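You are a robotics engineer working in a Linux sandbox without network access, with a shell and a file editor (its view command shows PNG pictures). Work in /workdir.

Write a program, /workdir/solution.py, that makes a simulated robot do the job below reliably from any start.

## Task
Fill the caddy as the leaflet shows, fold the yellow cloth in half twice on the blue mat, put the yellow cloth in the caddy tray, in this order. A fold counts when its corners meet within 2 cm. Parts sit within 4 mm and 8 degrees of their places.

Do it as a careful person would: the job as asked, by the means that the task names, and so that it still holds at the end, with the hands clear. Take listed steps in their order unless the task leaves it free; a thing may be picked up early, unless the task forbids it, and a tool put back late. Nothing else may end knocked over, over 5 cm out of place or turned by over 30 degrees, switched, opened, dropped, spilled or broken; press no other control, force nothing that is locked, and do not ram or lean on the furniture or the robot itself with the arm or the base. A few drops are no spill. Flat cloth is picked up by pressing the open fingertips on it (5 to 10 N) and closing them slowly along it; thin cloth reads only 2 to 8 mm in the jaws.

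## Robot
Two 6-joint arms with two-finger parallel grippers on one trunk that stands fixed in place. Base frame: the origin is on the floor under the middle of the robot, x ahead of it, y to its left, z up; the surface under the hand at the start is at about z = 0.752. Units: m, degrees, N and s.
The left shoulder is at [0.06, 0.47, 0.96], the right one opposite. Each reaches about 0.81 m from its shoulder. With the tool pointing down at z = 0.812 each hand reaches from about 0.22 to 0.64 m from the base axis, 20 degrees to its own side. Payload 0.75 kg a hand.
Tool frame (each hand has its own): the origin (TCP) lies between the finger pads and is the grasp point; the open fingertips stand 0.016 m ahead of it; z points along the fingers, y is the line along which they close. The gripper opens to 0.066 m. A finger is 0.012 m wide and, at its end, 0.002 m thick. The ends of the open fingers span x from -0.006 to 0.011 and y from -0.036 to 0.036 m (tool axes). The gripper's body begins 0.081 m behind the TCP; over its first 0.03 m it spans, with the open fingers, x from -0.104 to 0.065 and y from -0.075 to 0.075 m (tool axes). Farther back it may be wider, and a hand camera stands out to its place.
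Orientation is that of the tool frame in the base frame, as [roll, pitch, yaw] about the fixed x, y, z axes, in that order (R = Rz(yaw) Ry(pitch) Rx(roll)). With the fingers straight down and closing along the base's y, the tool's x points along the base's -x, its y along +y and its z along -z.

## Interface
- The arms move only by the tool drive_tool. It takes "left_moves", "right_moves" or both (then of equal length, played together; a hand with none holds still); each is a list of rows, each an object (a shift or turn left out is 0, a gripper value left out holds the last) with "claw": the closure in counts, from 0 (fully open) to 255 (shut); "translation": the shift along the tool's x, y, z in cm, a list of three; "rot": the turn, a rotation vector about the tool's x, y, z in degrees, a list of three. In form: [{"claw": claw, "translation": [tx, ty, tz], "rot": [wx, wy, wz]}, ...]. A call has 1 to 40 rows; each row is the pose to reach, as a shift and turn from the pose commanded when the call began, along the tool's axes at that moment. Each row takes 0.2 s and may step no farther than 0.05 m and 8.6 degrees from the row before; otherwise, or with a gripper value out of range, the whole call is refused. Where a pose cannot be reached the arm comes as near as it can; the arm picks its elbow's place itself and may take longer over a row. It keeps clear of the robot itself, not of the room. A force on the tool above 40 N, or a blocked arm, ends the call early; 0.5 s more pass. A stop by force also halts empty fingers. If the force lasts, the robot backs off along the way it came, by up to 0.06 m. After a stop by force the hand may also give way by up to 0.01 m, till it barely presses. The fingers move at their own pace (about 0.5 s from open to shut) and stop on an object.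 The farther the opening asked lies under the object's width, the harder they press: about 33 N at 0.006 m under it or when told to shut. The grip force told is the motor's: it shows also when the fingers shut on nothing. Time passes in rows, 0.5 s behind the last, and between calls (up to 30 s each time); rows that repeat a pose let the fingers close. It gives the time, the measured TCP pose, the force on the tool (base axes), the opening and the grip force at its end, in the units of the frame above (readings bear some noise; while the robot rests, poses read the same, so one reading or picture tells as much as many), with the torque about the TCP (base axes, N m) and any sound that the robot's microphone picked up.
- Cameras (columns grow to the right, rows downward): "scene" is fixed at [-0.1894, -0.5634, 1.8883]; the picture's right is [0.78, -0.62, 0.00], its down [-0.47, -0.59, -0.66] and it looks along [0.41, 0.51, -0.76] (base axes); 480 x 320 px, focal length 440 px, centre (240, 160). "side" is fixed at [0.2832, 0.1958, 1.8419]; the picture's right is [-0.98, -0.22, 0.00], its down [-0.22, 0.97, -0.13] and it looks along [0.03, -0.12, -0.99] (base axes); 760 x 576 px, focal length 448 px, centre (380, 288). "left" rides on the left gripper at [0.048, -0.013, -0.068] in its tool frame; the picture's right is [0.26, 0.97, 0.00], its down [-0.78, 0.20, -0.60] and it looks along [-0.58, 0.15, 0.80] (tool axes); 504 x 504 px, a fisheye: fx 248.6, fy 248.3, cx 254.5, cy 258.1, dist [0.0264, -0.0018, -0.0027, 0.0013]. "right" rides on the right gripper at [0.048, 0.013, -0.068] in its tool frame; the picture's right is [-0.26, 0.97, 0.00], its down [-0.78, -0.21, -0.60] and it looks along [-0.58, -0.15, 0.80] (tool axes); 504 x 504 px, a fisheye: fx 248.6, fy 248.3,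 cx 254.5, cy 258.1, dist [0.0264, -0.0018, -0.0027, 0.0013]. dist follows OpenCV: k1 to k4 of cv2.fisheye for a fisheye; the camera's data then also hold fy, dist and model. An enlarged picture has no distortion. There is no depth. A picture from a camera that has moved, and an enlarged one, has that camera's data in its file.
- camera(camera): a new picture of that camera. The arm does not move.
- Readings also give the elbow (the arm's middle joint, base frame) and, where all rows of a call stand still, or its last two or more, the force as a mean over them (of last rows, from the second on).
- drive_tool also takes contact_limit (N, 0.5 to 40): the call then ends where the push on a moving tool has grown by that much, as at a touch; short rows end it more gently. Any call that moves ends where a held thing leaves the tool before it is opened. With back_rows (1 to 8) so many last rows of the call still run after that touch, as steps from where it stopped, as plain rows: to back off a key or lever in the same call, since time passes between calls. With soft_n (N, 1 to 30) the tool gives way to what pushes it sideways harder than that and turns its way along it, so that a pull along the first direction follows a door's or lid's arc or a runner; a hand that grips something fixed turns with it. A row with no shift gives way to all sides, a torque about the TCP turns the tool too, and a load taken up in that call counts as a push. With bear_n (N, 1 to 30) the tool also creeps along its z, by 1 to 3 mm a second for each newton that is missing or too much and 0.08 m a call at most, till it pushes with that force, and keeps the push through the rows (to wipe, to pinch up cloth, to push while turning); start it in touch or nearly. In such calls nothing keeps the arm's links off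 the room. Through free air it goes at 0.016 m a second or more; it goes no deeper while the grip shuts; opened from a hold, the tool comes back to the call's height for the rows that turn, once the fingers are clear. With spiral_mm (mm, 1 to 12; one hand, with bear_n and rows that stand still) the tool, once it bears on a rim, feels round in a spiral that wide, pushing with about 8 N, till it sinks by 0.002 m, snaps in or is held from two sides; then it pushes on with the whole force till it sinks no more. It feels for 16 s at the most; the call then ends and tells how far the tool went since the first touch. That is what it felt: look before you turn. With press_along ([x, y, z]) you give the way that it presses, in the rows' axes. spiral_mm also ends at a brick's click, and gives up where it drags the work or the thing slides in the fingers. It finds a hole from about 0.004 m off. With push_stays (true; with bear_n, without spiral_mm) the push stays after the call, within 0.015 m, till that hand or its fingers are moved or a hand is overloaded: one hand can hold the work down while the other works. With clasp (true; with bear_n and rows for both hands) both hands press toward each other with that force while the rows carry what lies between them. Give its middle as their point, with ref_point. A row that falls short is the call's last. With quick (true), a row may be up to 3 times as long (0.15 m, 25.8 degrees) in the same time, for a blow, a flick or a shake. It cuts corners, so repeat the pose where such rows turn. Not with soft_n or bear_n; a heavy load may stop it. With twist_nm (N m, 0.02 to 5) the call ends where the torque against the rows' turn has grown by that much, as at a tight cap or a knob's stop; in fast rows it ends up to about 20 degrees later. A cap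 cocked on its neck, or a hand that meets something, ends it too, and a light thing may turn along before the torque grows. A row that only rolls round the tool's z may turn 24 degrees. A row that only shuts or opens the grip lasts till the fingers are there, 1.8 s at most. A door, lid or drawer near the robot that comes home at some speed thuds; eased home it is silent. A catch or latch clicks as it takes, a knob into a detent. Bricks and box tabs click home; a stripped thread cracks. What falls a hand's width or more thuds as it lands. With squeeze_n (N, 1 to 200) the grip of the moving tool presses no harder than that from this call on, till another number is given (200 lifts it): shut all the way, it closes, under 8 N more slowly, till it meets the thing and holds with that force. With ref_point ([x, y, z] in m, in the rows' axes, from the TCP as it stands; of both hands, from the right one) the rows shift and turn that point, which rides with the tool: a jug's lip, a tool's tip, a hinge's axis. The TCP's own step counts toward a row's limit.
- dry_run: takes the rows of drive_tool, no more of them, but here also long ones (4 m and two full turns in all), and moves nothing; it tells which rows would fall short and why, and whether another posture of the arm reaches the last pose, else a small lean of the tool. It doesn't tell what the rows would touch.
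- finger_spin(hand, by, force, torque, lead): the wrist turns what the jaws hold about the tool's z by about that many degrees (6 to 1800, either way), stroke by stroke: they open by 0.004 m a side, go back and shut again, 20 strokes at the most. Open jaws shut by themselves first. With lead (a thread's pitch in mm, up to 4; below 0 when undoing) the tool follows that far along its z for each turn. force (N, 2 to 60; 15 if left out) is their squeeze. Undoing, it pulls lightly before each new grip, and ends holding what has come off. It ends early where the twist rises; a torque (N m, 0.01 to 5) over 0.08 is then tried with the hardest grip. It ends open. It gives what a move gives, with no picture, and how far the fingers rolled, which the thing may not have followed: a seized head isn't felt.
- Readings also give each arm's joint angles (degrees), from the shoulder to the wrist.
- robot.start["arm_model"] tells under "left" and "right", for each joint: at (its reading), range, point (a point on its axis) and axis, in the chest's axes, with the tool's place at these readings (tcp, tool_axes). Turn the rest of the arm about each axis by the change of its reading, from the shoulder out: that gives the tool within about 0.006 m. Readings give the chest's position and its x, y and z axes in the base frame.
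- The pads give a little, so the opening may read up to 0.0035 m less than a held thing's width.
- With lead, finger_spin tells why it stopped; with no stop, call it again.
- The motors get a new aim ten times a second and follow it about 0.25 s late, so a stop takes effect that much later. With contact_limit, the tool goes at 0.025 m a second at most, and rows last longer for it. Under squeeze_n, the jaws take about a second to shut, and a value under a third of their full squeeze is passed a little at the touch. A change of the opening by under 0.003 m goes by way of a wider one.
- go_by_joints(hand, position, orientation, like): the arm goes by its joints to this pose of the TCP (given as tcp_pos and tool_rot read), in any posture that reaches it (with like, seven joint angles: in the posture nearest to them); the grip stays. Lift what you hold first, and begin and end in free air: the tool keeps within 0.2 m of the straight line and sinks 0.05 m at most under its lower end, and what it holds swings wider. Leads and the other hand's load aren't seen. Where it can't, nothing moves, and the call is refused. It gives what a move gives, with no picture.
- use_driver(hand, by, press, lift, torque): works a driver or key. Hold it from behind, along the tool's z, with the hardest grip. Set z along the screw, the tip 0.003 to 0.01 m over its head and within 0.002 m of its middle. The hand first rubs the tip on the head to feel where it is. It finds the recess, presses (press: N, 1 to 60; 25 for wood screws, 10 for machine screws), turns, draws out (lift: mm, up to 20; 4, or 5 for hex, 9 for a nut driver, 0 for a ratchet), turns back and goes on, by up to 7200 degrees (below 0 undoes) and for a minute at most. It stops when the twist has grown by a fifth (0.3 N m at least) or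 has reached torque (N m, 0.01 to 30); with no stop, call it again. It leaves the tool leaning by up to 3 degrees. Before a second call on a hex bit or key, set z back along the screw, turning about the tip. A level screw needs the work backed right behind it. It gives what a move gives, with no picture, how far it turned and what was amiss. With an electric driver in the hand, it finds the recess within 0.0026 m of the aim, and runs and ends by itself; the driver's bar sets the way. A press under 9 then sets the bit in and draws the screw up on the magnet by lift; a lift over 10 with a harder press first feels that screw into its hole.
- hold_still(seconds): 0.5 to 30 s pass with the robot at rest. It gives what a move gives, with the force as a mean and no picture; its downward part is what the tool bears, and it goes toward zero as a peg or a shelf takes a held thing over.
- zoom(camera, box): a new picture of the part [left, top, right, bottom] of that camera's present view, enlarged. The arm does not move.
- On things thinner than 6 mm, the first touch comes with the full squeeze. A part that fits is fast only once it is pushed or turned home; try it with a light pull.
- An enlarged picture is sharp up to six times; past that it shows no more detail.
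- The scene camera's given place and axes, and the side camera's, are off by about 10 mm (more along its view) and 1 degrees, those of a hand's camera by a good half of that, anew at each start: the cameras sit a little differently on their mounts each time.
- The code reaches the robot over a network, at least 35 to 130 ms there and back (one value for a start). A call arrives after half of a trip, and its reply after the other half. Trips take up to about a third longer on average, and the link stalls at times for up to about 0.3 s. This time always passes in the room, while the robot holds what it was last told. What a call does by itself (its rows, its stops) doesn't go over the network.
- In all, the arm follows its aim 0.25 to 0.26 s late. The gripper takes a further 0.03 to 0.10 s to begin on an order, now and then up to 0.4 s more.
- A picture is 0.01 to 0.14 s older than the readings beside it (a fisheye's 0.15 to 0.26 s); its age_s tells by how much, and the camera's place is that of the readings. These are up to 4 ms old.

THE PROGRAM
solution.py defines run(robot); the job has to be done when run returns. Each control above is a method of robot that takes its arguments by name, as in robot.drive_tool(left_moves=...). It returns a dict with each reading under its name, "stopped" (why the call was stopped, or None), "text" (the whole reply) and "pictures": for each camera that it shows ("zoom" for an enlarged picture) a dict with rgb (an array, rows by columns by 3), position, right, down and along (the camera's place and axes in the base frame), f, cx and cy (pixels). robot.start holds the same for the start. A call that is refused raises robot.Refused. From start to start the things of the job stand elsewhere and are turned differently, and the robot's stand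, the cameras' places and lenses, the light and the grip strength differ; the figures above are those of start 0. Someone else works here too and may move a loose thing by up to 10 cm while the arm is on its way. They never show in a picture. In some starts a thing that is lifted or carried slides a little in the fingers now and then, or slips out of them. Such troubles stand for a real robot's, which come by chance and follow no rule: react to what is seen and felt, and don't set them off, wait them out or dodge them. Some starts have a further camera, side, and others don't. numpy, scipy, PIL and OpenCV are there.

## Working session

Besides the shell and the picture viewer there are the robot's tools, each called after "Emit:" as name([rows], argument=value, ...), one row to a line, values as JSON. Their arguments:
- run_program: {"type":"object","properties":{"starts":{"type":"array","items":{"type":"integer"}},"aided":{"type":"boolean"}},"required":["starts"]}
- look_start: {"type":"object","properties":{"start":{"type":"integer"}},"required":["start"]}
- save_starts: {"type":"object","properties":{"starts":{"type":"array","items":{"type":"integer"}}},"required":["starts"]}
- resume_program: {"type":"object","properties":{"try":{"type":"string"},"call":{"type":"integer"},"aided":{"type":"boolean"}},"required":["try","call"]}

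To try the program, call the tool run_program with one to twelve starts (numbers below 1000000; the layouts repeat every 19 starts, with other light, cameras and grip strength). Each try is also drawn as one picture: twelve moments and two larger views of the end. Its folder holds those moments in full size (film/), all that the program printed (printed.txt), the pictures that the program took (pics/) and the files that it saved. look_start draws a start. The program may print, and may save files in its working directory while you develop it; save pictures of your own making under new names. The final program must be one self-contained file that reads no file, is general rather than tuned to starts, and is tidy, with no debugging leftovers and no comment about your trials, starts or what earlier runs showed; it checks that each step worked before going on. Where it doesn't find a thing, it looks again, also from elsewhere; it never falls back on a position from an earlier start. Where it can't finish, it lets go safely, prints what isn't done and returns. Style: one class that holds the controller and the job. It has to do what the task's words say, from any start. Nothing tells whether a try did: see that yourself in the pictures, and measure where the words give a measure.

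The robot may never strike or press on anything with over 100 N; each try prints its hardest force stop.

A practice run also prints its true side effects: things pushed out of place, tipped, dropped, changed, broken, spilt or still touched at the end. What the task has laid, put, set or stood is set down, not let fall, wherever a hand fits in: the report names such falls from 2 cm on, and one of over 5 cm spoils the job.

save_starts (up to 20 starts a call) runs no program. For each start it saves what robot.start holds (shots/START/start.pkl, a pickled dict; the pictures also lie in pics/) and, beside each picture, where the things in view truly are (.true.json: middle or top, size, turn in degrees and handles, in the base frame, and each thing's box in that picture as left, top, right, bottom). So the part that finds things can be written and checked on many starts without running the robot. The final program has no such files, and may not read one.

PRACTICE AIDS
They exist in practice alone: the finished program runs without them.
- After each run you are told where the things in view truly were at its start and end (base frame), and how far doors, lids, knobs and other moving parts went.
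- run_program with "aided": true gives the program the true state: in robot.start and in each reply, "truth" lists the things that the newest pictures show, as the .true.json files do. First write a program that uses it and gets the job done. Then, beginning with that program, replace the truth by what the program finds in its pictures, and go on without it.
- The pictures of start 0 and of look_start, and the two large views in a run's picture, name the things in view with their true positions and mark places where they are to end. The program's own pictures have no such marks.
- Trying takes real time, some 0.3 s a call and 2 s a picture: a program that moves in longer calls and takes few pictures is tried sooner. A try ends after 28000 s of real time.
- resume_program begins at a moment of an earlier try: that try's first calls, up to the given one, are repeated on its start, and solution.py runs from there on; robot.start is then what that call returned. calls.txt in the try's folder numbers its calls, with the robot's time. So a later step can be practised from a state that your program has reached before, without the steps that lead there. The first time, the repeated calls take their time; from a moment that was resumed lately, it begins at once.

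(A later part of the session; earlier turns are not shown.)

View /workdir/v/a.png

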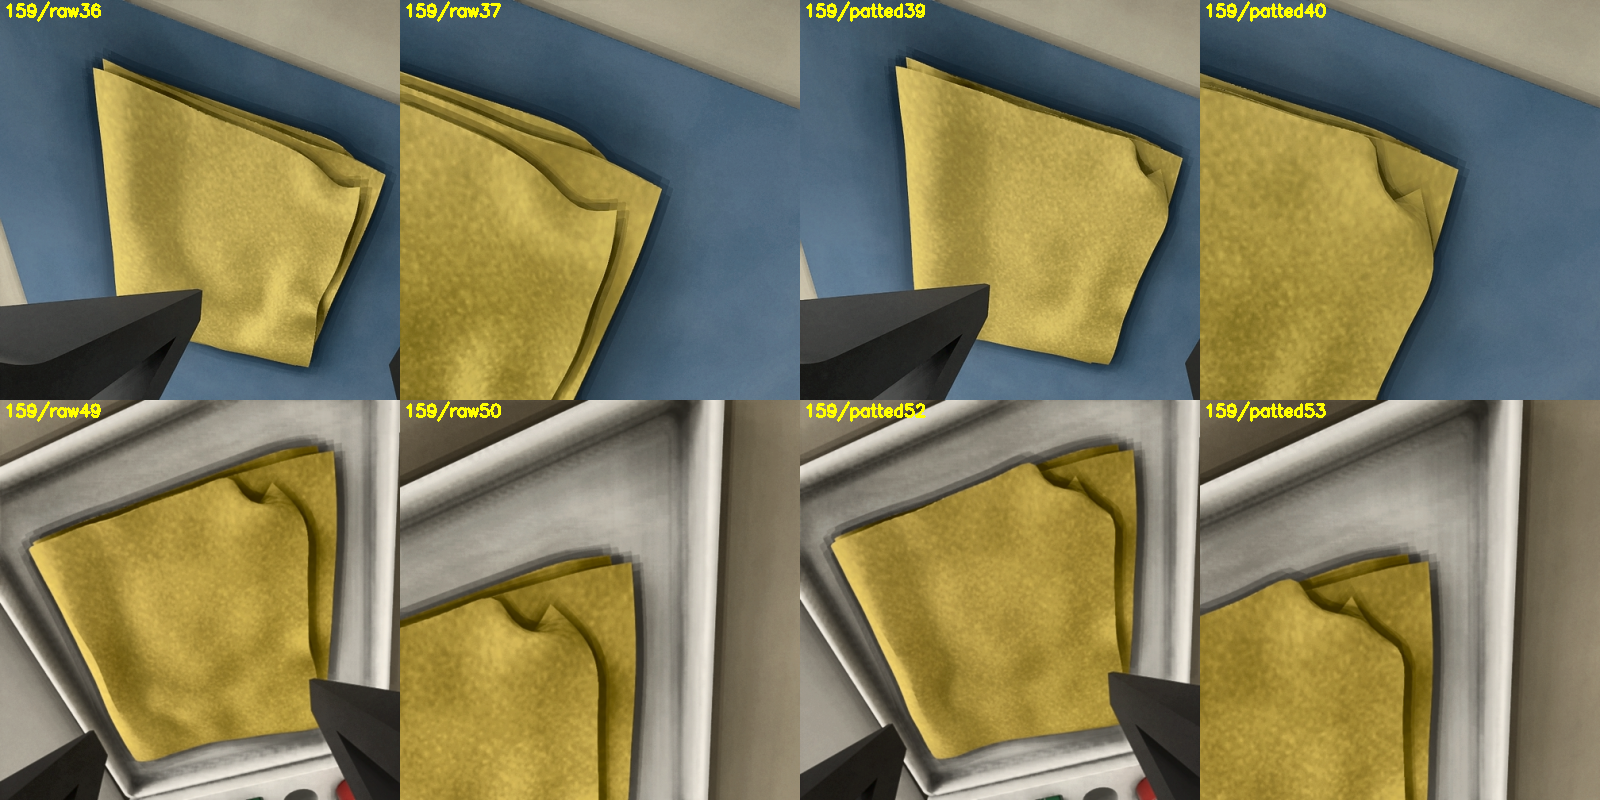

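```bash
cd /workdir && cat dev/s.py | head -30; python3 dev/s.py 40 152,153,155,159,161 60 | cut -c1-170
```

```text
import sys,re,glob
# compact cloth log: s.py run [starts] [maxlines]
r=int(sys.argv[1]);S=sys.argv[2].split(',') if len(sys.argv)>2 and sys.argv[2]!='all' else [d.split('start')[1] for d in sorted(glob.glob(f'runs/{r:03d}_*'))];N=int(sys.argv[3]) if len(sys.argv)>3 else 99
for s in S:
    T=open(f'runs/{r:03d}_start{s}/out.txt').read()
    if 'VARIANT' not in T: print('==',s,T[-300:]);continue
    L=T.split('VARIANT')[1].split('\n');o=[];cur=''
    for l in L[1:]:
        m=re.match(r'\s*([\d.]+) (\w+) (\w*) ?-> (.*) p(\d+)',l)
        if m:
            try: v=eval(m[4])
            except Exception: v=m[4]
            if m[2]=='scoop': cur+=' %s%s%d'%(m[3][0].upper(),'' if v[0] else 'x',round(v[5]*1e4))
            elif m[2]=='stretch': cur+=' s%d'%v[1]
            elif m[2]=='hanging_length': cur+=' hang%d'%v
            elif m[2]=='fold_once': cur+=' held%s trail%s x%s fl%s %s p%s'%(v[3],[t[1] for t in v[1]],[t[0][0] for t in v[1]],v[4],'FOLD' if v[0] else '',m[5])
            elif m[2]=='folded': o.append(' check %s %s %s p%s'%(v[0],[int(x) for x in v[1]],v[2],m[5]))
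            else: cur+=' '+m[2]+str(v)
        elif l.startswith('  cloth') and l.split()[1] not in('start','spread'):
            d=eval(l[l.index(' d [')+3:l.rindex(']')+1]);t=l.split()[1]
            if t=='draw_out': cur+=' DRAW'
            else: o.append(cur+' '+('' if t=='fold_once' else t)+(' d%s'%sorted(d)[:2 if t=='fold_once' else 6] if 'FOLD' in cur or t in('fold_again','stow','end','pat','tidy') else ''));cur=''
        elif l.startswith('ERR'): cur+=' !'+l[4:40]
        elif 'stopped' in l: cur+=' STOP('+l.split(':')[1][:14]+')' if ':' in l else ' STOP'
        elif 'Error' in l and not l.startswith(' '): cur+=' '+l[:60]
    print('==',s,L[0].split(None,2)[2]);print('\n'.join(x.replace(', ',',') for x in (o+[cur])[:N]))
== 152 P0 0.012 0.06 0.001 0.0003
 L18 DRAW L17 R18 s269 held[170,110] trail[103,95] x[-32,-87] fl[3.5,0.4]  p6 
 L24 R18 s269 held[104,97] trail[101,106] x[-139,-151] fl[0.3,0.2] FOLD p11  d[5,14]
 check True [296,143,307,135] 12.1 p12
 pat d[6,15,284,286,290,292]
 side_ends[[-165.0,-112.0],[-15.0,-118.0]] R24 side_ends[[-141.0,21.0],[-10.0,7.0]] peek0 _a
 peek0 _b
 peek0 _c
 peek0 _d
 fold_again d[8,15,17,29,29,44]
 check True [157,147,155,130] 14.7 p24
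 shots0 pat d[8,15,17,29,29,44]
 shots0 side_ends[[-156.0,-118.0],[-4.0,-121.0]] R28 peek0 _a
 peek0 _d
 stow d[14,16,18,28,33,43]
 check True [169,144,155,123] 19.0 p37
 shots0 pat d[14,16,18,28,33,43]
 shots0 end d[14,16,18,28,33,43]
 R23 fetchNone L26 STOP( the held thin) Rx7 R27 s264 held[138,132] trail[86,105] x[5,19] fl[7.6,1.9]  p51 
 L18 R23 s270 held[137,109] trail[84,107] x[17,22] fl[1.1,0.8]  p57 
 Lx1 L15 hang295 R21 s270 TimeoutError
== 153 P1 0.012 0.06 0.006 0.0003
 L25 DRAW STOP( the held thin) Lx0 L14 R24 !the cloth slipped or caught put_cloth_down
 L27 hang331 Rx0 STOP( the held thin) Rx0 R19 s305 L19 DRAW L22 R19 s262 held[138,84] trail[104,129] x[-132,-124] fl[1.1,0.8]  p20 
 L17 R18 s266 held[99,130] trail[102,88] x[-150,-143] fl[0.8,0.7] FOLD p25  d[2,17]
 check True [284,141,304,144] 8.6 p26
 pat d[4,22,282,285,290,293]
 side_ends[[-149.0,-151.0],[-1.0,-148.0]] R23 !the cloth is not where it was put_cloth_down
 check False [151,99,178,144] 38.4 p30
 L19 !the hands would meet put_cloth_down
 TimeoutError
== 155 P2 0.012 0.06 0.001 0.001
 L31 DRAW STOP( the held thin) Lx1 Lx7 L17 R29 s270 held[171,127] trail[106,87] x[-55,-61] fl[6.3,0.7]  p9 
 L22 R21 s269 held[105,94] trail[101,99] x[-137,-148] fl[0.4,0.3] FOLD p14  d[4,12]
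 check True [291,144,304,135] 10.9 p15
 pat d[5,7,286,286,290,291]
 side_ends[[-160.0,-115.0],[-11.0,-122.0]] R18 !the cloth is not where it was put_cloth_down
 check False [194,100,168,125] 38.0 p19
 L15 R27 !the hands would meet put_cloth_down
 L24 R22 s212 STOP( the arm was b) !the cloth slipped or caught put_cloth_down
 L19 hang394 R22 s334 Lx1 Lx0 L21 DRAW TimeoutError
== 159 P0 0.012 0.068 0.006 0.001
 L22 DRAW L18 hang382 R23 s322 L18 DRAW L30 R19 s264 held[121,138] trail[102,102] x[-88,-109] fl[2.4,0.2]  p15 
 L15 R18 s269 held[100,95] trail[95,115] x[-141,-152] fl[0.4,0.4] FOLD p20  d[6,17]
 check True [292,139,303,131] 9.6 p21
 pat d[2,11,286,286,287,288]
 side_ends[[-161.0,-102.0],[-12.0,-114.0]] R30 side_ends[[-154.0,31.0],[-11.0,27.0]] peek0 _a
 peek0 _b
 peek0 _c
 peek0 _d
 fold_again d[10,15,15,19,21,22]
 check True [150,148,147,136] 6.2 p33
 shots0 pat d[8,9,10,12,13,14]
 shots0 side_ends[[-160.0,-106.0],[-9.0,-107.0]] R80 peek0 _a
 peek0 _d
 stow d[6,6,9,24,27,28]
 check True [149,144,146,142] 5.2 p46
 shots0 pat d[6,6,8,23,26,27]
 shots0 end d[6,6,8,23,26,27]
 R19 fetchNone L22 hang345 R18 s319 TimeoutError
== 161 P1 0.012 0.068 0.001 0.001
 L30 DRAW L27 R21 s271 held[145,106] trail[105,99] x[-59,-120] fl[5.0,0.3]  p6 
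 L18 R18 s270 held[104,97] trail[90,102] x[-139,-158] fl[0.4,0.6] FOLD p11  d[10,13]
 check True [291,147,309,140] 9.4 p12
 pat d[12,12,288,291,291,295]
 side_ends[[-163.0,-111.0],[-14.0,-122.0]] R19 !the cloth is not where it was put_cloth_down
 check False [169,86,145,126] 22.2 p16
 L18 !the hands would meet put_cloth_down
 L25 hang380 R29 s320 L16 DRAW L38 R18 s253 held[80,108] trail[111,85] x[33,-70] fl[6.0,0.8]  p32 
 L27 R20 s271 held[135,77] trail[87,114] x[7,12] fl[1.8,5.7]  p38 
 TimeoutError
```

```bash
cd /workdir && cat src/b_geo.py | sed -n 1,188p | grep -n "^def \|^class " ; grep -n "^def \|^class \|    def " src/c_shapes.py src/d_arm.py src/e_setup.py src/g_items.py; sed -n '/^def cloth_mask/,$p' src/c_shapes.py | head -120
```

```text
2:def rot(vector):
6:def turn_of(matrix):
10:def unit(vector):
14:def heading(vector):
18:def along(degrees):
22:def wrap(degrees, period=360):
26:def at(xy, z):
30:def frame(yaw=0.0, tilt=0.0, toward=None):
36:def claw(gap):
40:def box_distance(xy, half, radius):
46:def lens(picture, angle):
51:def project(picture, points):
65:def rays(picture, pixels):
79:def on_plane(picture, pixels, z):
85:def sample(image, pixels):
93:def blobs(mask, least):
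99:def opened(mask, size=3):
103:def outline(mask):
113:def mat_mask(image):
122:def mat_edge(image):
139:def cloth_mask(image):
144:def cloth_outline(picture, z=MAT_TOP + 0.002):
152:def on_cloth(picture, xy, z=MAT_TOP + 0.002):
158:def disc(radius, step=0.001):
163:def tip_near(picture, xy, away, radius=0.07):
174:def flaw(tips):
179:def four_corners(rim):
185:def misshape(rim, corners):
src/c_shapes.py:11:def colour_labels(image):
src/c_shapes.py:20:def label_at(picture, points):
src/c_shapes.py:26:def solid(sides, profile, shift=(0, 0), stretch=(1, 1)):
src/c_shapes.py:47:def make_item(name, sides, grip, socket, key, profile):
src/c_shapes.py:78:def finger_distance(points, gap):
src/c_shapes.py:84:def hand_distance(points, pose, gap):
src/c_shapes.py:91:def hands_apart(first, second):
src/c_shapes.py:99:def clear_of_fingers(picture, points):
src/c_shapes.py:107:def in_view(picture, points):
src/c_shapes.py:114:def covers(picture, shape, pose, points):
src/c_shapes.py:121:def contour(picture, shape, pose, floor=0.0):
src/c_shapes.py:138:def match(picture, shape, pose, shifts=np.zeros((1, 3)), floor=0.0, width=0.0025, least=0.45):
src/c_shapes.py:146:def edge_offsets(picture, points, outward, reach):
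src/c_shapes.py:157:def refine(picture, shape, pose, shifts, turns, pivot, floor=0.0):
src/c_shapes.py:177:def sharpness(picture, shape, pose):
src/c_shapes.py:186:def fit_held(picture, item, grasp):
src/c_shapes.py:209:def ground(xy, caddy=None):
src/c_shapes.py:218:def standing(xy, yaw, z):
src/c_shapes.py:222:def lying(item, xy, yaw, z, height):
src/c_shapes.py:228:def is_upright(pose):
src/c_shapes.py:232:def level_shifts(radius, step):
src/c_shapes.py:236:def fit_resting(picture, item, guesses, radius=0.012):
src/c_shapes.py:247:def find_item(picture, item, caddy):
src/c_shapes.py:270:def fit_caddy(picture, guesses, radius, least=0.45):
src/c_shapes.py:277:def find_caddy(picture):
src/c_shapes.py:288:def turned(pose, degrees):
src/c_shapes.py:292:def compose(first, second):
src/c_shapes.py:296:def inverse(pose):
src/c_shapes.py:300:def raised(pose, height):
src/d_arm.py:2:class CaddyJob:
src/d_arm.py:5:    def __init__(self, robot):
src/d_arm.py:16:    def new_arm(self, hand):
src/d_arm.py:31:    def camera_axes(picture):
src/d_arm.py:34:    def reading(self, hand):
src/d_arm.py:38:    def forward(self, hand, q):
src/d_arm.py:50:    def expected(self, hand, q):
src/d_arm.py:61:    def true_pose(self, hand, q):
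src/d_arm.py:66:    def pose(self, hand):
src/d_arm.py:71:    def solve(model, position, axes, q):
src/d_arm.py:81:    def shoulder(self, hand):
src/d_arm.py:84:    def outward(self, hand, point):
src/d_arm.py:88:    def reach(self, hand, point):
src/d_arm.py:92:    def lean(self, hand, point, toward=None, most=60):
src/d_arm.py:100:    def note(self, hand, position, axes, guess):
src/d_arm.py:104:    def take(self, reply):
src/d_arm.py:109:    def gap(self, hand):
src/d_arm.py:114:    def aim(self, hand, q, slack):
src/d_arm.py:121:    def joint_path(self, hand, poses, q=None):
src/d_arm.py:132:    def spaced(self, paths, pace):
src/d_arm.py:150:    def drive(self, paths, gaps=None, pushes=None, **options):
src/d_arm.py:181:    def play(self, paths, rest=0, gap=None, **options):
src/d_arm.py:188:    def follow(self, paths, pace=0.035, **options):
src/d_arm.py:193:    def posture(self, hand, position, axes):
src/d_arm.py:203:    def move(self, hand, position, axes=None, **options):
src/d_arm.py:206:    def settle(self, goals, within=0.001, tries=3):
src/d_arm.py:216:    def jaws(self, hands, gap, rows=1, **options):
src/d_arm.py:224:    def snap(self, camera, box=None):
src/d_arm.py:240:    def place_eye(self, picture, position, axes):
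src/d_arm.py:244:    def look(self, hand, box=None):
src/d_arm.py:250:    def learn_pose(self, picture):
src/d_arm.py:264:        def misfit(x):
src/d_arm.py:275:            def residuals(y):
src/d_arm.py:291:    def learn_eye(self, hand):
src/e_setup.py:3:    def locate_mat(self, picture):
src/e_setup.py:16:    def park_pose(self, hand):
src/e_setup.py:19:    def park(self, *hands):
src/e_setup.py:31:    def get_ready(self):
src/g_items.py:4:    def close_up(self, hand, point, half):
src/g_items.py:12:    def make_room(self, hand):
src/g_items.py:18:    def socket(self, item):
src/g_items.py:22:    def locate_caddy(self):
src/g_items.py:35:    def in_socket(self, picture, item):
src/g_items.py:42:    def note_items(self, picture, least=0.55):
src/g_items.py:49:    def survey(self, wanted, near=None):
src/g_items.py:67:    def obstacles(self, item, caddy=True):
src/g_items.py:76:    def reaches(self, hand, pose, reach=0.59):
src/g_items.py:85:    def best_hold(self, hand, item, pose, grasp, gap, lift=0.05):
src/g_items.py:96:    def grasp_of(self, item, tilt):
src/g_items.py:102:    def plan_grasp(self, hand, item, goal):
src/g_items.py:115:    def free_spot(self, item, hands=HANDS):
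src/g_items.py:124:    def next_step(self, item):
src/g_items.py:140:    def aim_at(self, hand, item, goal):
src/g_items.py:161:    def pick(self, hand, item, goal):
src/g_items.py:182:    def let_go(self, hand, item):
src/g_items.py:193:    def check_grasp(self, hand, item):
src/g_items.py:205:    def carried_room(self, item, pose, points):
src/g_items.py:213:    def bring(self, hand, item, end):
src/g_items.py:231:    def hold_for(self, hand, item, goal):
src/g_items.py:237:    def put_down(self, hand, item, goal):
src/g_items.py:258:    def enter_socket(self, item):
src/g_items.py:297:    def insert(self, item):
src/g_items.py:308:    def fill_caddy(self):
```

```bash
cd /workdir && sed -n 139,188p src/b_geo.py; sed -n 78,98p src/c_shapes.py; sed -n 100,250p src/d_arm.py; sed -n 1,30p src/g_items.py; sed -n 16,30p src/e_setup.py
```

```text
def cloth_mask(image):
    red, green, blue = np.moveaxis(image, -1, 0)
    return opened((blue < 0.58 * green) & (green > 0.68 * red) & (green < 1.1 * red) & (green > 22))


def cloth_outline(picture, z=MAT_TOP + 0.002):
    """Where the cloth's outline in a hand's picture lies, taken to be at one height; the fingers' outline is left out."""
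    pixels, normals = outline(sum(blobs(cloth_mask(picture["image"]), 200), np.zeros(picture["rgb"].shape[:2])))
    rim, beyond = on_plane(picture, pixels, z), on_plane(picture, pixels + 6 * normals, z)
    free = clear_of_fingers(picture, np.c_[beyond, np.full(len(beyond), z)])
    return rim[free & (rim[:, 0] < 0.27) & (np.abs(rim) < 0.6).all(1)]


def on_cloth(picture, xy, z=MAT_TOP + 0.002):
    """Whether a picture shows cloth at each of some points."""
    points = np.concatenate([xy, np.full((*xy.shape[:-1], 1), z)], -1)
    return sample(cloth_mask(picture["image"]).astype(np.float32), project(picture, points)) > 0.5


def disc(radius, step=0.001):
    grid = np.stack(np.meshgrid(*[np.arange(-radius, radius + step / 2, step)] * 2), -1).reshape(-1, 2)
    return grid[np.linalg.norm(grid, axis=1) <= radius]


def tip_near(picture, xy, away, radius=0.07):
    """The cloth's farthest tip in some direction round a place: where it is, the way into the cloth, and its angle."""
    rim = cloth_outline(picture)
    rim = rim[np.linalg.norm(rim - xy, axis=1) < radius]
    if not len(rim):
        raise RuntimeError("the cloth is not where it was")
    tip, around = rim[np.argmax(rim @ away)], disc(0.035)
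    covered = on_cloth(picture, tip + around)
    return SimpleNamespace(xy=tip, inward=unit(around[covered].sum(0)), angle=360 * covered.mean())


def flaw(tips):
    """How far two tips are from being flat corners at the ends of one side; under 1 they look perfect."""
    return max(abs(np.linalg.norm(tips[0].xy - tips[1].xy) - SEEN_SIDE) / 0.016, *(abs(tip.angle - 107) / 28 for tip in tips))


def four_corners(rim):
    """The corners of an outline that is roughly a rectangle: near left, near right, far right and far left."""
    turn = wrap(cv2.minAreaRect(rim.astype(np.float32))[2], 90)
    return np.array([rim[np.argmax(rim @ along(turn + way))] for way in (135, -135, -45, 45)])


def misshape(rim, corners):
    """How far an outline strays from the straight sides between its corners."""
    return np.percentile([abs(cv2.pointPolygonTest(corners.astype(np.float32), (float(x), float(y)), True))
                          for x, y in rim[::3]], 97)
def finger_distance(points, gap):
    """Rough distance from the fingers of points given in the tool's axes."""
    x, y, back = points[..., 0], np.abs(points[..., 1]) - gap / 2, TIP_AHEAD - points[..., 2]
    return np.max([-back, -0.004 - 0.17 * back - x, x - TIP_CORNER - 0.35 * back, -y, y - 0.003 - 0.32 * back], 0)


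def hand_distance(points, pose, gap):
    """Least distance of some points from the fingers and the gripper's body."""
    local = (points - pose[0]) @ pose[1]
    body = np.max([local[:, 2] + 0.081, -0.104 - local[:, 0], local[:, 0] - 0.09, np.abs(local[:, 1]) - 0.075], 0)
    return np.minimum(finger_distance(local, gap), body).min(initial=1)


def hands_apart(first, second):
    """The room between two hands at given poses, each taken as a cluster of balls."""
    balls = np.array([[0, 0, -40], [0, -45, -110], [0, 45, -110], [-75, 0, -120], [-35, 0, -120], [40, 0, -90],
                      [0, 0, -150], [0, 0, -200]]) / 1000
    one, other = (position + balls @ axes.T for position, axes in (first, second))
    return np.linalg.norm(one[:, None] - other, axis=-1).min() - 0.066


    def note(self, hand, position, axes, guess):
        """Follow a new reading of the tool's pose."""
        self.arm[hand].q = self.solve(lambda q: self.forward(hand, q), position, axes, guess)[0]

    def take(self, reply):
        self.now = reply
        for hand in HANDS:
            self.note(hand, *self.reading(hand), np.radians(reply[hand + "_joint angles"])[JOINTS])

    def gap(self, hand):
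        return self.now[hand + "_finger_gap"]

    # Motion

    def aim(self, hand, q, slack):
        """The pose to command so that the joints come to rest at q against sag and friction."""
        position, axes, _ = self.forward(hand, q)
        stretch = np.linalg.norm((position - 0.12 * axes[:, 2] - self.arm[hand].points[1])[:2]) - 0.45
        sag = np.radians([0, -1.1 - 3.5 * stretch, -0.3, 0, -0.2, 0])
        return self.forward(hand, q + sag + slack)[:2]

    def joint_path(self, hand, poses, q=None):
        """Joint angles for each of a row of true poses."""
        arm = self.arm[hand]
        path = [arm.q if q is None else q]
        for position, axes in poses:
            q, miss = self.solve(lambda angles: self.true_pose(hand, angles), position, axes, path[-1])
            if miss > 0.002 or (q < arm.limits[:, 0] + 0.02).any() or (q > arm.limits[:, 1] - 0.02).any():
                raise RuntimeError(f"the {hand} hand cannot reach {np.round(position, 3)}")
            path.append(q)
        return path[1:]

    def spaced(self, paths, pace):
        """Poses along straight lines through the hands' way points, one per row, eased at the ends."""
        points = {hand: [self.pose(hand)] + list(path) for hand, path in paths.items()}
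        costs = np.max([[max(np.linalg.norm(b[0] - a[0]) / pace,
                             np.degrees(np.linalg.norm(turn_of(b[1] @ a[1].T))) / min(6.5, 220 * pace), 1e-6)
                         for a, b in zip(path, path[1:])] for path in points.values()], 0)
        weights = np.ones(int(costs.sum()) + 2)
        weights[[0, -1]] = 0.5
        marks = np.interp(np.cumsum(weights) / weights.sum() * costs.sum(), np.r_[0, np.cumsum(costs)],
                          np.arange(len(costs) + 1))
        result = {hand: [] for hand in paths}
        for hand, path in points.items():
            for mark in marks:
                k = min(int(mark), len(costs) - 1)
                (a, first), (b, second), share = path[k], path[k + 1], mark - k
                result[hand].append((a + share * (b - a), rot(share * turn_of(second @ first.T)) @ first))
        return result

    def drive(self, paths, gaps=None, pushes=None, **options):
        """One call through rows of joint angles, openings and downward pushes; tells if it ran to its end."""
        plans, moves = {}, {}
        for hand, path in paths.items():
            arm = self.arm[hand]
            origin, axes = self.aim(hand, arm.q, arm.slack)
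            slack, rows = np.clip(arm.slack, -FRICTION, FRICTION), []
            for k, (before, q) in enumerate(zip([arm.q] + path, path)):
                slack = np.clip(slack + 8 * (q - before), -FRICTION, FRICTION)
                push = 0 if pushes is None else pushes[k]
                load = (push if np.ndim(push) else -push * UP) @ self.forward(hand, q)[2][:3] / STIFFNESS
                position, turned = self.aim(hand, q, slack + load)
                rows.append({"translation": (100 * axes.T @ (position - origin)).tolist(),
                             "rot": np.degrees(turn_of(axes.T @ turned)).tolist()})
                if gaps is not None:
                    rows[-1]["claw"] = claw(gaps[k])
            plans[hand], moves[hand + "_moves"] = (arm.q, path[-1], slack + load), rows
        self.take(self.robot.drive_tool(**moves, **options))
        short = self.now["stopped"] or any(np.linalg.norm(self.true_pose(hand, path[-1])[0] - self.pose(hand)[0]) > 0.03
                                           for hand, path in paths.items())
        for hand, (before, goal, slack) in plans.items():
            arm = self.arm[hand]
            sliding = np.abs(arm.q - before) > np.radians(0.15)
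            if short:
                arm.slack = np.clip(slack, -FRICTION, FRICTION)
            elif pushes is not None:
                arm.slack = goal + slack - arm.q
            else:
                arm.slack = np.where(sliding, slack, np.clip(goal + slack - arm.q, -FRICTION, FRICTION))
        return not short

    def play(self, paths, rest=0, gap=None, **options):
        """Drive through joint paths of any length, then rest for some rows."""
        paths = {hand: path + path[-1:] * rest for hand, path in paths.items()}
        return all(self.drive({hand: path[first:first + 40] for hand, path in paths.items()},
                              None if gap is None else [gap] * 40, **options)
                   for first in range(0, len(next(iter(paths.values()))), 40))

    def follow(self, paths, pace=0.035, **options):
        """Move one or both hands straight through way points; pace is the length of a row."""
        return self.play({hand: self.joint_path(hand, poses) for hand, poses in self.spaced(paths, pace).items()},
                         **options)

    def posture(self, hand, position, axes):
        """Joint angles for a pose with the forearm unrolled, the wrist bent up or down as needed."""
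        wrist = position - WRIST_BEHIND * axes[:, 2] - self.shoulder(hand)
        span = min(np.linalg.norm(wrist), 0.6)
        rise, bend = np.arcsin(wrist[2] / np.linalg.norm(wrist)), np.arccos(span / ARM_LENGTH)
        pitch = np.arctan2(axes[2, 2], axes[:2, 2] @ unit(wrist[:2]))
        guess = np.array([np.radians(heading(wrist)) * self.arm[hand].axes[0, 2],
                          np.pi / 2 - ELBOW_OFFSET - rise - bend, 2 * bend + ELBOW_OFFSET, 0, rise - bend - pitch, 0])
        return self.joint_path(hand, [(position, axes)], guess)[0]

    def move(self, hand, position, axes=None, **options):
        return self.follow({hand: [(position, self.pose(hand)[1] if axes is None else axes)]}, **options)

    def settle(self, goals, within=0.001, tries=3):
        """Correct what friction has left between the hands and their goals."""
        for _ in range(tries):
            off = {hand: [goal] for hand, goal in goals.items()
                   if np.linalg.norm(self.pose(hand)[0] - goal[0]) > within
                   or np.linalg.norm(turn_of(self.pose(hand)[1] @ goal[1].T)) > 10 * within}
            if not off:
                return
            self.follow(off, pace=0.01, rest=1)

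    def jaws(self, hands, gap, rows=1, **options):
        """Take the fingers to an opening over so many rows, with the arms still."""
        moves = {hand + "_moves": [{"claw": claw(g)} for g in np.linspace(self.gap(hand), gap, rows + 1)[1:]]
                 for hand in hands}
        self.take(self.robot.drive_tool(**moves, **options))

    # Seeing

    def snap(self, camera, box=None):
        if box is None:
            picture = dict(self.robot.camera(camera=camera)["pictures"][camera])
        else:
            picture = dict(self.robot.zoom(camera=camera, box=[int(round(b)) for b in box])["pictures"]["zoom"])
        picture.update(image=cv2.GaussianBlur(picture["rgb"].astype(np.float32), (0, 0), 0.8), camera=camera,
                       eye=np.array(picture["position"]), axes=self.camera_axes(picture))
        if camera in HANDS:
            arm = self.arm[camera]
            axes = picture["axes"] @ arm.eye_axes.T
            self.note(camera, picture["eye"] - axes @ arm.eye_read, axes, arm.q)
            picture["image"] *= arm.gain
            picture.update(gap=self.gap(camera), labels=colour_labels(picture["image"]))
            self.place_eye(picture, *self.pose(camera))
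        return picture

    def place_eye(self, picture, position, axes):
        arm = self.arm[picture["camera"]]
        picture.update(eye=position + axes @ arm.eye, axes=axes @ arm.eye_axes, tool=(position, axes))

    def look(self, hand, box=None):
        """A picture from a hand whose pose has been corrected by the mat's edges in it."""
        picture = self.snap(hand, box)
        self.learn_pose(picture)
        return picture

    def learn_pose(self, picture):

    # Finding the caddy and the items

    def close_up(self, hand, point, half):
        """An enlarged picture of what lies within some distance of a point."""
        picture = dict(self.arm[hand].view, camera=hand)
        self.place_eye(picture, *self.pose(hand))
        size = min(picture["f"] * np.arctan2(half, np.linalg.norm(point - picture["eye"])), 190)
        middle = np.clip(project(picture, point), size, picture["rgb"].shape[0] - size)
        return self.snap(hand, np.r_[middle - size, middle + size])

    def make_room(self, hand):
        """Take the other hand back to its own side."""
        other = HANDS[hand == "left"]
        if np.linalg.norm(self.pose(other)[0] - self.park_pose(other)[0]) > 0.03:
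            self.park(other)

    def socket(self, item):
        origin, axes = self.caddy
        return at(origin[:2] + axes[:2, :2] @ item.socket, SOCKET_FLOOR), axes

    def locate_caddy(self):
        self.make_room("right")
        for x, y, yaw in ((-0.03, -0.27, 40), (-0.05, -0.33, 0), (-0.03, -0.22, 70), (-0.08, -0.4, 20), (-0.06, -0.15, 40)):
            picture = self.look_at("right", np.array([x, y]), 0.38, yaw)
            score, pose = find_caddy(picture)
            if self.caddy is not None:
                guesses = [turned(self.caddy, yaw) for yaw in range(-9, 10, 3)]
                score, pose = max((score, pose), fit_caddy(picture, guesses, 0.024), key=lambda one: one[0])
            if score > 0.5 - 0.03 * len(self.placed):
    def park_pose(self, hand):
        return at(self.shoulder(hand)[:2] + [0.3, -0.08 * SIDE[hand]], 1.03), frame(-15 * SIDE[hand])

    def park(self, *hands):
        """Take hands up and back to their own sides."""
        lifted = {hand: self.within_reach(hand, raised(self.pose(hand), max(0.93 - self.pose(hand)[0][2], 0))) for hand in hands}
        with suppress(RuntimeError):
            if self.follow({hand: [lifted[hand], self.park_pose(hand)] for hand in hands}):
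                return
        for hand in hands:
            with suppress(RuntimeError):
                self.move(hand, *lifted[hand])
            start, goal = self.arm[hand].q, self.posture(hand, *self.park_pose(hand))
            self.play({hand: list(np.linspace(start, goal, int(np.abs(goal - start).sum() / 0.07) + 2))})
```

```bash
cd /workdir && sed -n '1,/VARIANT/p' runs/040_start159/out.txt | cut -c1-190 | grep -v "look " | head -70; sed -n 30,41p src/g_items.py; sed -n 258,329p src/g_items.py
```

```text
  19.0 locate_caddy -> ([-36.4, -308.8, 750.0], np.float64(-0.13)) p5
  40.3 survey -> None p9
  40.3 next_step mist bottle -> ('right', [64.0, -233.0, 754.0], 'from', [-142.0, 95.0, 752.0], 'up') p9
  60.6 pick right mist bottle -> (True, [-143.0, 93.0, 806.0], 60, [19.9, 0.0, 50.8], 0.0305) p11
  65.2 check_grasp right mist bottle -> sc 0.85 gap 30.5 foot [25.5  0.4 79.4] tilt [-20.4  -0.4] err [-0.2  1.3 -0.4] T4 p12
  69.0 check_grasp right mist bottle -> sc 1.06 gap 30.5 foot [25.4  0.6 79.5] tilt [-20.3  -0.6] err [0.3 1.  0. ] T0 p13
  80.1 enter_socket mist bottle -> (True, [-2.1, 0.9, -2.3]) p13
  83.7 let_go right mist bottle -> [62.7, -225.9, 751.7] p13
  83.7 in_socket mist bottle -> True p14
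  83.7 insert mist bottle -> (True, 0.28, [65.1, -226.6, 754.0]) p14
  83.7 next_step dusting brush -> ('left', [-140.0, -40.0, 752.0], 'from', [-195.0, 255.0, 750.0], 'up') p14
  98.6 pick left dusting brush -> (True, [-194.0, 254.0, 804.0], -45, [-2.1, -0.0, 53.9], 0.0225) p16
 103.9 check_grasp left dusting brush -> sc 1.04 gap 22.5 foot [-0.9  0.1 54.7] tilt [-0.  -0.1] err [ 1.1 -0.5  1.4] T0 p17
 113.7 let_go left dusting brush -> [-140.3, -40.7, 753.5] p17
 113.7 next_step dusting brush -> ('right', [65.0, -270.0, 754.0], 'from', [-140.0, -40.0, 752.0], 'up') p17
 131.9 pick right dusting brush -> (True, [-139.0, -37.0, 809.0], 60, [1.5, -0.0, 56.7], 0.0227) p19
 135.8 check_grasp right dusting brush -> sc 0.78 gap 22.7 foot [ 0.4 -1.5 60.6] tilt [-1.4  0.4] err [ 2.3  3.7 -5.8] T2 p20
 138.6 check_grasp right dusting brush -> sc 0.92 gap 22.7 foot [ 1.  -1.6 59.3] tilt [-1.4  0.6] err [ 1.8  2.9 -4.7] T2 p21
 149.3 enter_socket dusting brush -> (True, [-0.6, 0.6, -3.4]) p21
 153.1 let_go right dusting brush -> [62.2, -269.2, 750.6] p21
 153.1 in_socket dusting brush -> True p22
 153.1 insert dusting brush -> (True, 0.43, [62.8, -269.9, 754.0]) p22
 153.1 next_step swab box -> ('left', [-140.0, -40.0, 752.0], 'from', [-135.0, 218.0, 750.0], 'up') p22
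 168.3 pick left swab box -> (True, [-134.0, 218.0, 811.0], -20, [1.1, -0.0, 60.9], 0.0243) p24
 173.5 check_grasp left swab box -> sc 1.13 gap 24.2 foot [ 0.3  0.3 65.2] tilt [-0.5 -0.1] err [ 1.4 -0.7 -1.9] T0 p25
 180.9 let_go left swab box -> [-141.7, -39.5, 750.1] p25
 180.9 next_step swab box -> ('right', [64.0, -311.0, 754.0], 'from', [-140.0, -40.0, 752.0], 'up') p25
 199.0 pick right swab box -> (True, [-142.0, -36.0, 813.0], -270, [1.4, -0.0, 61.4], 0.0244) p27
 203.0 check_grasp right swab box -> sc 1.03 gap 24.4 foot [ 1.1 -0.7 62.7] tilt [-0.5  0.3] err [ 0.3  2.5 -2.2] T1 p28
 205.7 check_grasp right swab box -> sc 0.94 gap 24.4 foot [ 1.2 -0.9 62.9] tilt [-0.8  0.4] err [-0.4  2.1 -2.2] T1 p29
 214.9 check_grasp right swab box -> sc 1.01 gap 24.3 foot [ 1.5 -0.8 62.8] tilt [-1.1  0.4] err [ 0.2  2.8 -2.2] T0 p30
 269.0 enter_socket swab box -> (False, [-0.6, 0.6, -3.4]) p30
 274.3 check_grasp right swab box -> sc 1.22 gap 24.3 foot [ 2.1 -0.4 62.7] tilt [-1.3  0.2] err [ 0.9  1.6 -1.4] T1 p31
 282.2 let_go right swab box -> [-139.7, -41.0, 750.7] p31
 285.6 locate_caddy -> ([-34.3, -346.4, 750.0], np.float64(2.02)) p32
 285.6 in_socket swab box -> False p32
 285.6 insert swab box -> (np.False_, 0.47, [65.9, -350.8, 754.0]) p32
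 285.6 next_step swab box -> ('right', [66.0, -351.0, 754.0], 'from', [-140.0, -40.0, 752.0], 'up') p32
 300.0 pick right swab box -> (True, [-140.0, -45.0, 812.0], -269, [-3.1, 0.0, 59.5], 0.0243) p34
 304.5 check_grasp right swab box -> sc 0.96 gap 24.2 foot [-3.5 -0.4 61.7] tilt [-0.2  0.1] err [-1.   2.5 -1.6] T0 p35
 307.1 check_grasp right swab box -> sc 1.24 gap 24.2 foot [-3.1  0.1 61.4] tilt [-0.3 -0. ] err [-0.9  2.5 -1.7] T0 p36
 317.4 enter_socket swab box -> (True, [-0.5, 0.1, -1.3]) p36
 322.5 let_go right swab box -> [64.7, -350.0, 752.7] p36
 322.5 in_socket swab box -> True p37
 322.5 insert swab box -> (True, 0.63, [65.2, -350.2, 754.0]) p37
 322.5 next_step lens pen -> ('left', [-140.0, -40.0, 752.0], 'from', [-6.0, 334.0, 750.0], 'up') p37
 337.0 pick left lens pen -> (True, [-6.0, 330.0, 815.0], -15, [-0.6, 0.0, 65.2], 0.0186) p39
 341.7 check_grasp left lens pen -> sc 1.14 gap 18.6 foot [-0.4  0.4 65.6] tilt [ 0.2 -0.1] err [0.9 0.1 0.2] T1 p40
 348.8 let_go left lens pen -> [-141.4, -37.6, 751.8] p40
 348.8 next_step lens pen -> ('right', [66.0, -387.0, 754.0], 'from', [-140.0, -40.0, 752.0], 'up') p40
 368.2 pick right lens pen -> (True, [-141.0, -35.0, 819.0], 60, [1.1, -0.0, 66.6], 0.0187) p42
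 373.2 check_grasp right lens pen -> sc 0.98 gap 18.7 foot [ 2.3 -1.  66.9] tilt [-0.2  0.5] err [-0.5  2.7 -0.7] T1 p43
 375.9 check_grasp right lens pen -> sc 1.12 gap 18.7 foot [ 2.7 -1.2 66.7] tilt [-0.4  0.7] err [-0.9  2.  -0.7] T1 p44
 387.2 enter_socket lens pen -> (True, [-0.1, 0.8, -0.9]) p44
 391.2 let_go right lens pen -> [65.8, -386.0, 753.1] p44
 391.2 in_socket lens pen -> True p45
 391.2 insert lens pen -> (True, 0.69, [66.0, -387.0, 754.0]) p45
 391.2 next_step dropper bottle -> ('left', [-140.0, -40.0, 752.0], 'from', [-72.0, 257.0, 750.0], 'up') p45
 405.6 pick left dropper bottle -> (True, [-73.0, 256.0, 804.0], -30, [1.4, 0.0, 54.3], 0.0215) p47
 409.6 check_grasp left dropper bottle -> sc 1.07 gap 21.5 foot [ 1.5  0.1 53.9] tilt [-0.1 -0.1] err [1.4 0.1 0.1] T1 p48
 417.2 let_go left dropper bottle -> [-141.0, -40.4, 751.8] p48
 417.2 next_step dropper bottle -> ('right', [67.0, -422.0, 754.0], 'from', [-140.0, -40.0, 752.0], 'up') p48
 436.6 pick right dropper bottle -> (True, [-140.0, -40.0, 806.0], 60, [-0.2, 0.0, 53.6], 0.0213) p50
 441.8 check_grasp right dropper bottle -> sc 1.16 gap 21.2 foot [-0.9  0.1 52.4] tilt [ 1.1 -0.2] err [-1.3  1.9  0.8] T2 p51
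 444.7 check_grasp right dropper bottle -> sc 1.17 gap 21.2 foot [-1.   0.2 52.6] tilt [ 1.1 -0.3] err [-1.4  1.5  0.5] T1 p52
 455.3 enter_socket dropper bottle -> (True, [1.4, 0.1, 0.2]) p52
 459.5 let_go right dropper bottle -> [66.8, -420.3, 754.2] p52
 459.5 in_socket dropper bottle -> True p53
 459.5 insert dropper bottle -> (True, 0.49, [65.1, -420.7, 754.0]) p53
CHECKPOINT filled 463.5
            if score > 0.5 - 0.03 * len(self.placed):
                self.caddy = pose
                return picture
        raise RuntimeError("the caddy was not found")

    def in_socket(self, picture, item):
        """Whether a picture shows an item standing at the bottom of its socket."""
        socket = self.socket(item)
        shifts = np.concatenate([level_shifts(0.003, 0.0015) + height * UP for height in np.arange(-0.002, 0.032, 0.002)])
        score, pose = match(picture, item, socket, shifts, BAR_TOP, 0.002, 0.3)
        return score > 0.55 and match(picture, item, socket, level_shifts(0.003, 0.001), BAR_TOP, 0.002, 0.3)[0] > 0.85 * score

    def enter_socket(self, item):
        """Carry the item in the right hand over the tray to its socket and lower it in; tells if it went to the bottom."""
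        hand, depth = "right", BAR_TOP - SOCKET_FLOOR
        hold = self.best_hold(hand, item, self.socket(item), self.grasp, item.width + 0.008)[0]
        if hold is None:
            return False
        self.bring(hand, item, (hold[0] + (depth + 0.011) * UP - 0.07 * self.caddy[1][:, 0], hold[1]))
        for nudge in [None, 0, 0] + [0.0018 * along(yaw) for yaw in (0, 120, 240, 60, 180, 300)]:
            if np.ndim(nudge) == 0:
                picture = self.check_grasp(hand, item)
                if picture is None:
                    return False
                score, pose = fit_caddy(picture, [self.caddy], 0.006, 0.08)
                self.caddy_score = score
                if score > 0.3:
                    self.caddy = pose
                elif score < 0.2 and contour(picture, CADDY, pose)[3].sum() > 0.1:
                    return False
            hold = self.hold_for(hand, item, self.socket(item))
            if not self.reaches(hand, raised(hold, depth + 0.008), 0.598) or hand_distance(self.obstacles(item), hold, item.width) < 0:
                return False
            if nudge is None:
                self.follow({hand: [(at(self.pose(hand)[0], hold[0][2] + depth + 0.009), hold[1]), raised(hold, depth + 0.008)]}, pace=0.02, rest=2)
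                continue
            aim = hold[0] + at(nudge * np.ones(2), 0), hold[1]
            self.follow({hand: [raised(aim, depth + 0.004)]}, pace=0.008, rest=1)
            self.settle({hand: raised(aim, depth + 0.003)}, 0.0008)
            self.follow({hand: [raised(aim, depth - 0.01)]}, pace=0.003, rest=2)
            if self.pose(hand)[0][2] - hold[0][2] < depth - 0.006:
                self.follow({hand: [hold]}, pace=0.006, rest=1)
                self.drive({hand: self.joint_path(hand, [hold] * 3)}, pushes=[1, 2, 2])
                self.seat_miss = self.pose(hand)[0] - hold[0]
                if np.linalg.norm(self.pose(hand)[0] - hold[0]) < 0.008:
                    return True
                self.follow({hand: [raised(self.pose(hand), depth + 0.012)]}, pace=0.008, rest=1)
                return False
            self.follow({hand: [raised(aim, depth + 0.004)]}, pace=0.008, rest=2)
        return False

    def insert(self, item):
        """Set the item in the right hand into its socket, or else back on the mat, and look at the outcome."""
        hand = "right"
        if self.enter_socket(item):
            self.let_go(hand, item)
            if self.in_socket(self.close_up(hand, self.socket(item)[0] + 0.6 * item.height * UP, 0.06), item):
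                return True
        elif self.gap(hand) > 0.005:
            self.put_down(hand, item, standing(self.free_spot(item), heading(self.caddy[1][:, 0]), MAT_TOP))
        return self.in_socket(self.locate_caddy(), item)

    def fill_caddy(self):
        """Bring the items into their sockets in the leaflet's order; the left hand passes them on by way of the mat."""
        self.locate_caddy()
        self.survey(ITEMS)
        for item in ITEMS:
            hand = "left"
            for _ in range(12):
                if item.name not in self.seen:
                    self.survey([item], self.pose(hand)[0])
                hand, goal = self.next_step(item)
                if hand is None:
                    del self.seen[item.name]
                    hand = "left"
                elif not self.pick(hand, item, goal):
                    continue
                elif goal[0][2] != SOCKET_FLOOR:
                    self.put_down(hand, item, goal)
                elif self.insert(item):
                    self.placed.append(item)
                    break
            else:
                raise RuntimeError(f"the {item.name} is not in its socket")
```

```bash
cd /workdir && sed -n 193,204p src/g_items.py; sed -n 106,146p src/c_shapes.py; sed -n 205,217p src/c_shapes.py; sed -n 270,287p src/c_shapes.py; grep -n "CADDY\|TRAY\|BAR_TOP" src/c_shapes.py | head; cat dev/k1.py | head -40; cat dev/lib.py
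```

```text
    def check_grasp(self, hand, item):
        """Measure how an item sits in the fingers; gives the picture, or None if the item is gone."""
        if self.gap(hand) < 0.005:
            return None
        foot, axes = compose(self.pose(hand), self.grasp)
        picture = self.close_up(hand, foot + 0.5 * item.grip * axes[:, 2], 0.06)
        if self.grasp[1][0, 2] < 0.6:
            self.last_fit = picture, fit_held(picture, item, self.grasp)
            self.grasp = self.last_fit[1][1]
        picture["known"] = [(item, compose(picture["tool"], self.grasp))] + [(other, self.socket(other)) for other in self.placed]
        return picture


def in_view(picture, points):
    """Which points a hand camera's picture covers and the fingers leave free."""
    pixels, size = project(picture, points), np.array(picture["rgb"].shape[1::-1])
    return (((pixels > 4) & (pixels < size - 5)).all(1) & (unit(points - picture["eye"]) @ picture["axes"][:, 2] > 0.5)
            & clear_of_fingers(picture, points))


def covers(picture, shape, pose, points):
    """Which points a turned shape hides."""
    passed = points[:, None] + np.arange(0.002, 0.16, 0.002)[:, None] * unit(picture["eye"] - points)[:, None]
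    x, y, z = np.moveaxis((passed - pose[0]) @ pose[1], -1, 0)
    return (np.hypot(x, y) < np.interp(z, shape.heights, shape.radii, 0, 0) - 4e-4).any(1)


def contour(picture, shape, pose, floor=0.0):
    """The visible outlines of a shape's colours: points, outward directions, colours and shares of the whole."""
    origin, axes = pose
    edges = shape.edges
    view = unit((picture["eye"] - origin) @ axes - edges[:, :3])
    keep = ((edges[:, 6:9] * view).sum(1) > 0) & (((edges[:, 9:12] * view).sum(1) <= 0) | (edges[:, 12] != edges[:, 13]))
    edges, view = edges[keep], view[keep]
    points, outward = origin + edges[:, :3] @ axes.T, np.cross(edges[:, 3:6], view) @ axes.T
    colours = np.where(edges[:, 2] < shape.faded, VAGUE, edges[:, 12])
    keep = ~covers(picture, shape, pose, points) & (points[:, 2] > floor)
    shares = np.linalg.norm(outward, axis=1) * (colours != VAGUE) * keep
    keep &= in_view(picture, points)
    for other, place in picture.get("known", ()):
        keep &= other is shape or ~covers(picture, other, place, points)
    return points[keep], unit(outward[keep]), colours[keep], shares[keep] / (shares.sum() + 1e-9)


def match(picture, shape, pose, shifts=np.zeros((1, 3)), floor=0.0, width=0.0025, least=0.45):
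    """The shift at which a shape's colours end best at its outlines, as a score up to 1 and a pose."""
    points, outward, colours, shares = contour(picture, shape, pose, floor)
    inside, outside = (label_at(picture, points + step * outward + shifts[:, None]) == colours for step in (-width, width))
    scores = (inside & ~outside) @ shares / max(shares.sum(), least)
    return scores.max(), (pose[0] + shifts[scores >= 0.97 * scores.max()].mean(0), pose[1])


def edge_offsets(picture, points, outward, reach):
    score, pose = max(fits, key=lambda one: one[0])
    return score, compose(inverse(picture["tool"]), pose)


def ground(xy, caddy=None):
    """The height of what a thing rests on at a place."""
    if caddy is not None:
        local = (xy[:2] - caddy[0][:2]) @ caddy[1][:2, :2]
        if (np.abs(local) < CADDY_HALF).all():
            return BAR_TOP if local[0] > BAR_FRONT else SOCKET_FLOOR
    return MAT_TOP if np.abs(xy[:2]).max() < MAT_HALF else TABLE_TOP


def fit_caddy(picture, guesses, radius, least=0.45):
    shifts = level_shifts(radius, radius / 6)
    pose = max((match(picture, CADDY, guess, shifts, width=0.003) for guess in guesses), key=lambda found: found[0])[1]
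    pose = refine(picture, CADDY, pose, 0.005 * np.eye(3)[:2], UP * 0.03, pose[0] + 0.1 * pose[1][:, 0])
    return match(picture, CADDY, pose, least=least)[0], pose


def find_caddy(picture):
    """Search a picture for the caddy; gives its score and pose."""
    guesses = []
    white = cv2.morphologyEx((picture["labels"] == WHITE).astype(np.uint8), cv2.MORPH_CLOSE, np.ones((5, 5)))
    for blob in blobs(opened(white, 5), 2000):
        middle, size, angle = cv2.minAreaRect(on_plane(picture, outline(blob)[0], TABLE_TOP + 0.02).astype(np.float32))
        if 0.15 < min(size) and max(size) < 0.34:
            guesses += [standing(middle, angle + turn + nudge, TABLE_TOP) for turn in range(0, 360, 90) for nudge in (-3, 0, 3)]
    return fit_caddy(picture, guesses, 0.021) if guesses else (0.0, None)


69:BAR_TOP, BAR_FRONT, SOCKET_FLOOR = 0.784, 0.072, 0.754
70:TRAY_MIDDLE, CADDY_HALF = np.array([-0.028, 0]), np.array([0.128, 0.1])
71:CADDY = SimpleNamespace(heights=[0], radii=[0], faded=0, edges=np.concatenate(
213:        if (np.abs(local) < CADDY_HALF).all():
214:            return BAR_TOP if local[0] > BAR_FRONT else SOCKET_FLOOR
257:            for z in (TABLE_TOP, BAR_TOP):
272:    pose = max((match(picture, CADDY, guess, shifts, width=0.003) for guess in guesses), key=lambda found: found[0])[1]
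273:    pose = refine(picture, CADDY, pose, 0.005 * np.eye(3)[:2], UP * 0.03, pose[0] + 0.1 * pose[1][:, 0])
274:    return match(picture, CADDY, pose, least=least)[0], pose
from lib import *
import re
def items(d):
    L=pickle.load(open(d+'/items.pkl','rb'));j=CaddyJob.__new__(CaddyJob);j.arm=L['arm'];j.to_mat=L['to_mat'];j.pics=L['pics']
    j.caddy=pickle.load(open(d+'/ck_filled.pkl','rb'))['caddy'];return j
def prep(j,i):
    p=j.pics[i];p['image']=cv2.GaussianBlur(p['rgb'].astype(np.float32),(0,0),0.8)*j.arm[p['camera']].gain;p['labels']=colour_labels(p['image']);return p
if __name__=='__main__':
  R={i.name:[] for i in ITEMS};E={i.name:[] for i in ITEMS}
  for d in sorted(glob.glob('runs/03[789]_*')):
    if not os.path.exists(d+'/items.pkl'): continue
    j=items(d);T=open(d+'/out.txt').read()
    for n,i in re.findall(r'in_socket (.*) -> True p(\d+)',T):
        it=[x for x in ITEMS if x.name==n][0];p=prep(j,int(i));S=j.socket(it)
        sc,pose=match(p,it,S,level_shifts(0.003,0.001),BAR_TOP,0.002,0.3);R[n].append((round(float(sc),2),d[-3:]))
    for n,v,s in re.findall(r'let_go right (.*) -> (\[.*\]) p\d+\n.*in_socket.*\n.*insert .* -> \(True, [\d.]+, (\[.*\])\)',T):
        E[n].append(np.array(eval(v))-eval(s))
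  for n in R:
    print(n,len(R[n]),sorted(R[n])[:6],'med',np.median([a for a,b in R[n]]));e=np.array(E[n]);print('   foot err xy',np.sort(np.linalg.norm(e[:,:2],axis=1))[-4:],'z',np.sort(e[:,2])[[0,1,-3,-2,-1]])
import sys,glob,pickle,os
sys.path.insert(0,'/workdir/dev')
from mont import mont
exec(''.join(open(f).read() for f in sorted(glob.glob('/workdir/src/*.py'))))
np.set_printoptions(precision=2,suppress=True,linewidth=200)
def last(s): return sorted(glob.glob(f'/workdir/runs/*_start{s}'))[-1]
def load(d):
    if isinstance(d,int): d=last(d)
    L=pickle.load(open(d+'/log.pkl','rb'))
    for p in L['pics']: p['image']=cv2.GaussianBlur(p['rgb'].astype(np.float32),(0,0),0.8)
    for h,k in(('right',2),('left',4)):
        if not hasattr(L['arm'][h],'gain'): p=L['pics'][k];L['arm'][h].gain=MAT_COLOUR/np.median(p['image'][mat_mask(p['image'])],0)
    for p in L['pics']:
        if p['camera'] in HANDS: p['image']*=L['arm'][p['camera']].gain;p['labels']=colour_labels(p['image'])
    j=CaddyJob.__new__(CaddyJob);j.arm=L['arm'];j.to_mat=L['to_mat'];j.pics=L['pics'];j.truth=L['truth']
    return j
def bgr(p,g=0.8): return np.ascontiguousarray((255*(p['rgb'][...,::-1]/255.)**g).astype('uint8'))

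NAMES=['screen mist bottle','dusting brush','swab box','lens pen','dropper bottle']
def draw(p,shape,pose,im=None,k=1,col=(0,255,255),floor=0):
    if im is None: im=cv2.resize(bgr(p),None,fx=k,fy=k,interpolation=cv2.INTER_CUBIC)
    for u in project(p,contour(p,shape,pose,floor)[0]): cv2.circle(im,tuple(np.rint(((u+.5)*k-.5)*8).astype(int)),8,col,-1,cv2.LINE_AA,3)
    return im
PAL=np.array([[128,128,128],[255,100,0],[255,255,255],[0,0,255],[0,0,0],[0,200,0],[0,140,255],[200,0,160]],np.uint8)
```

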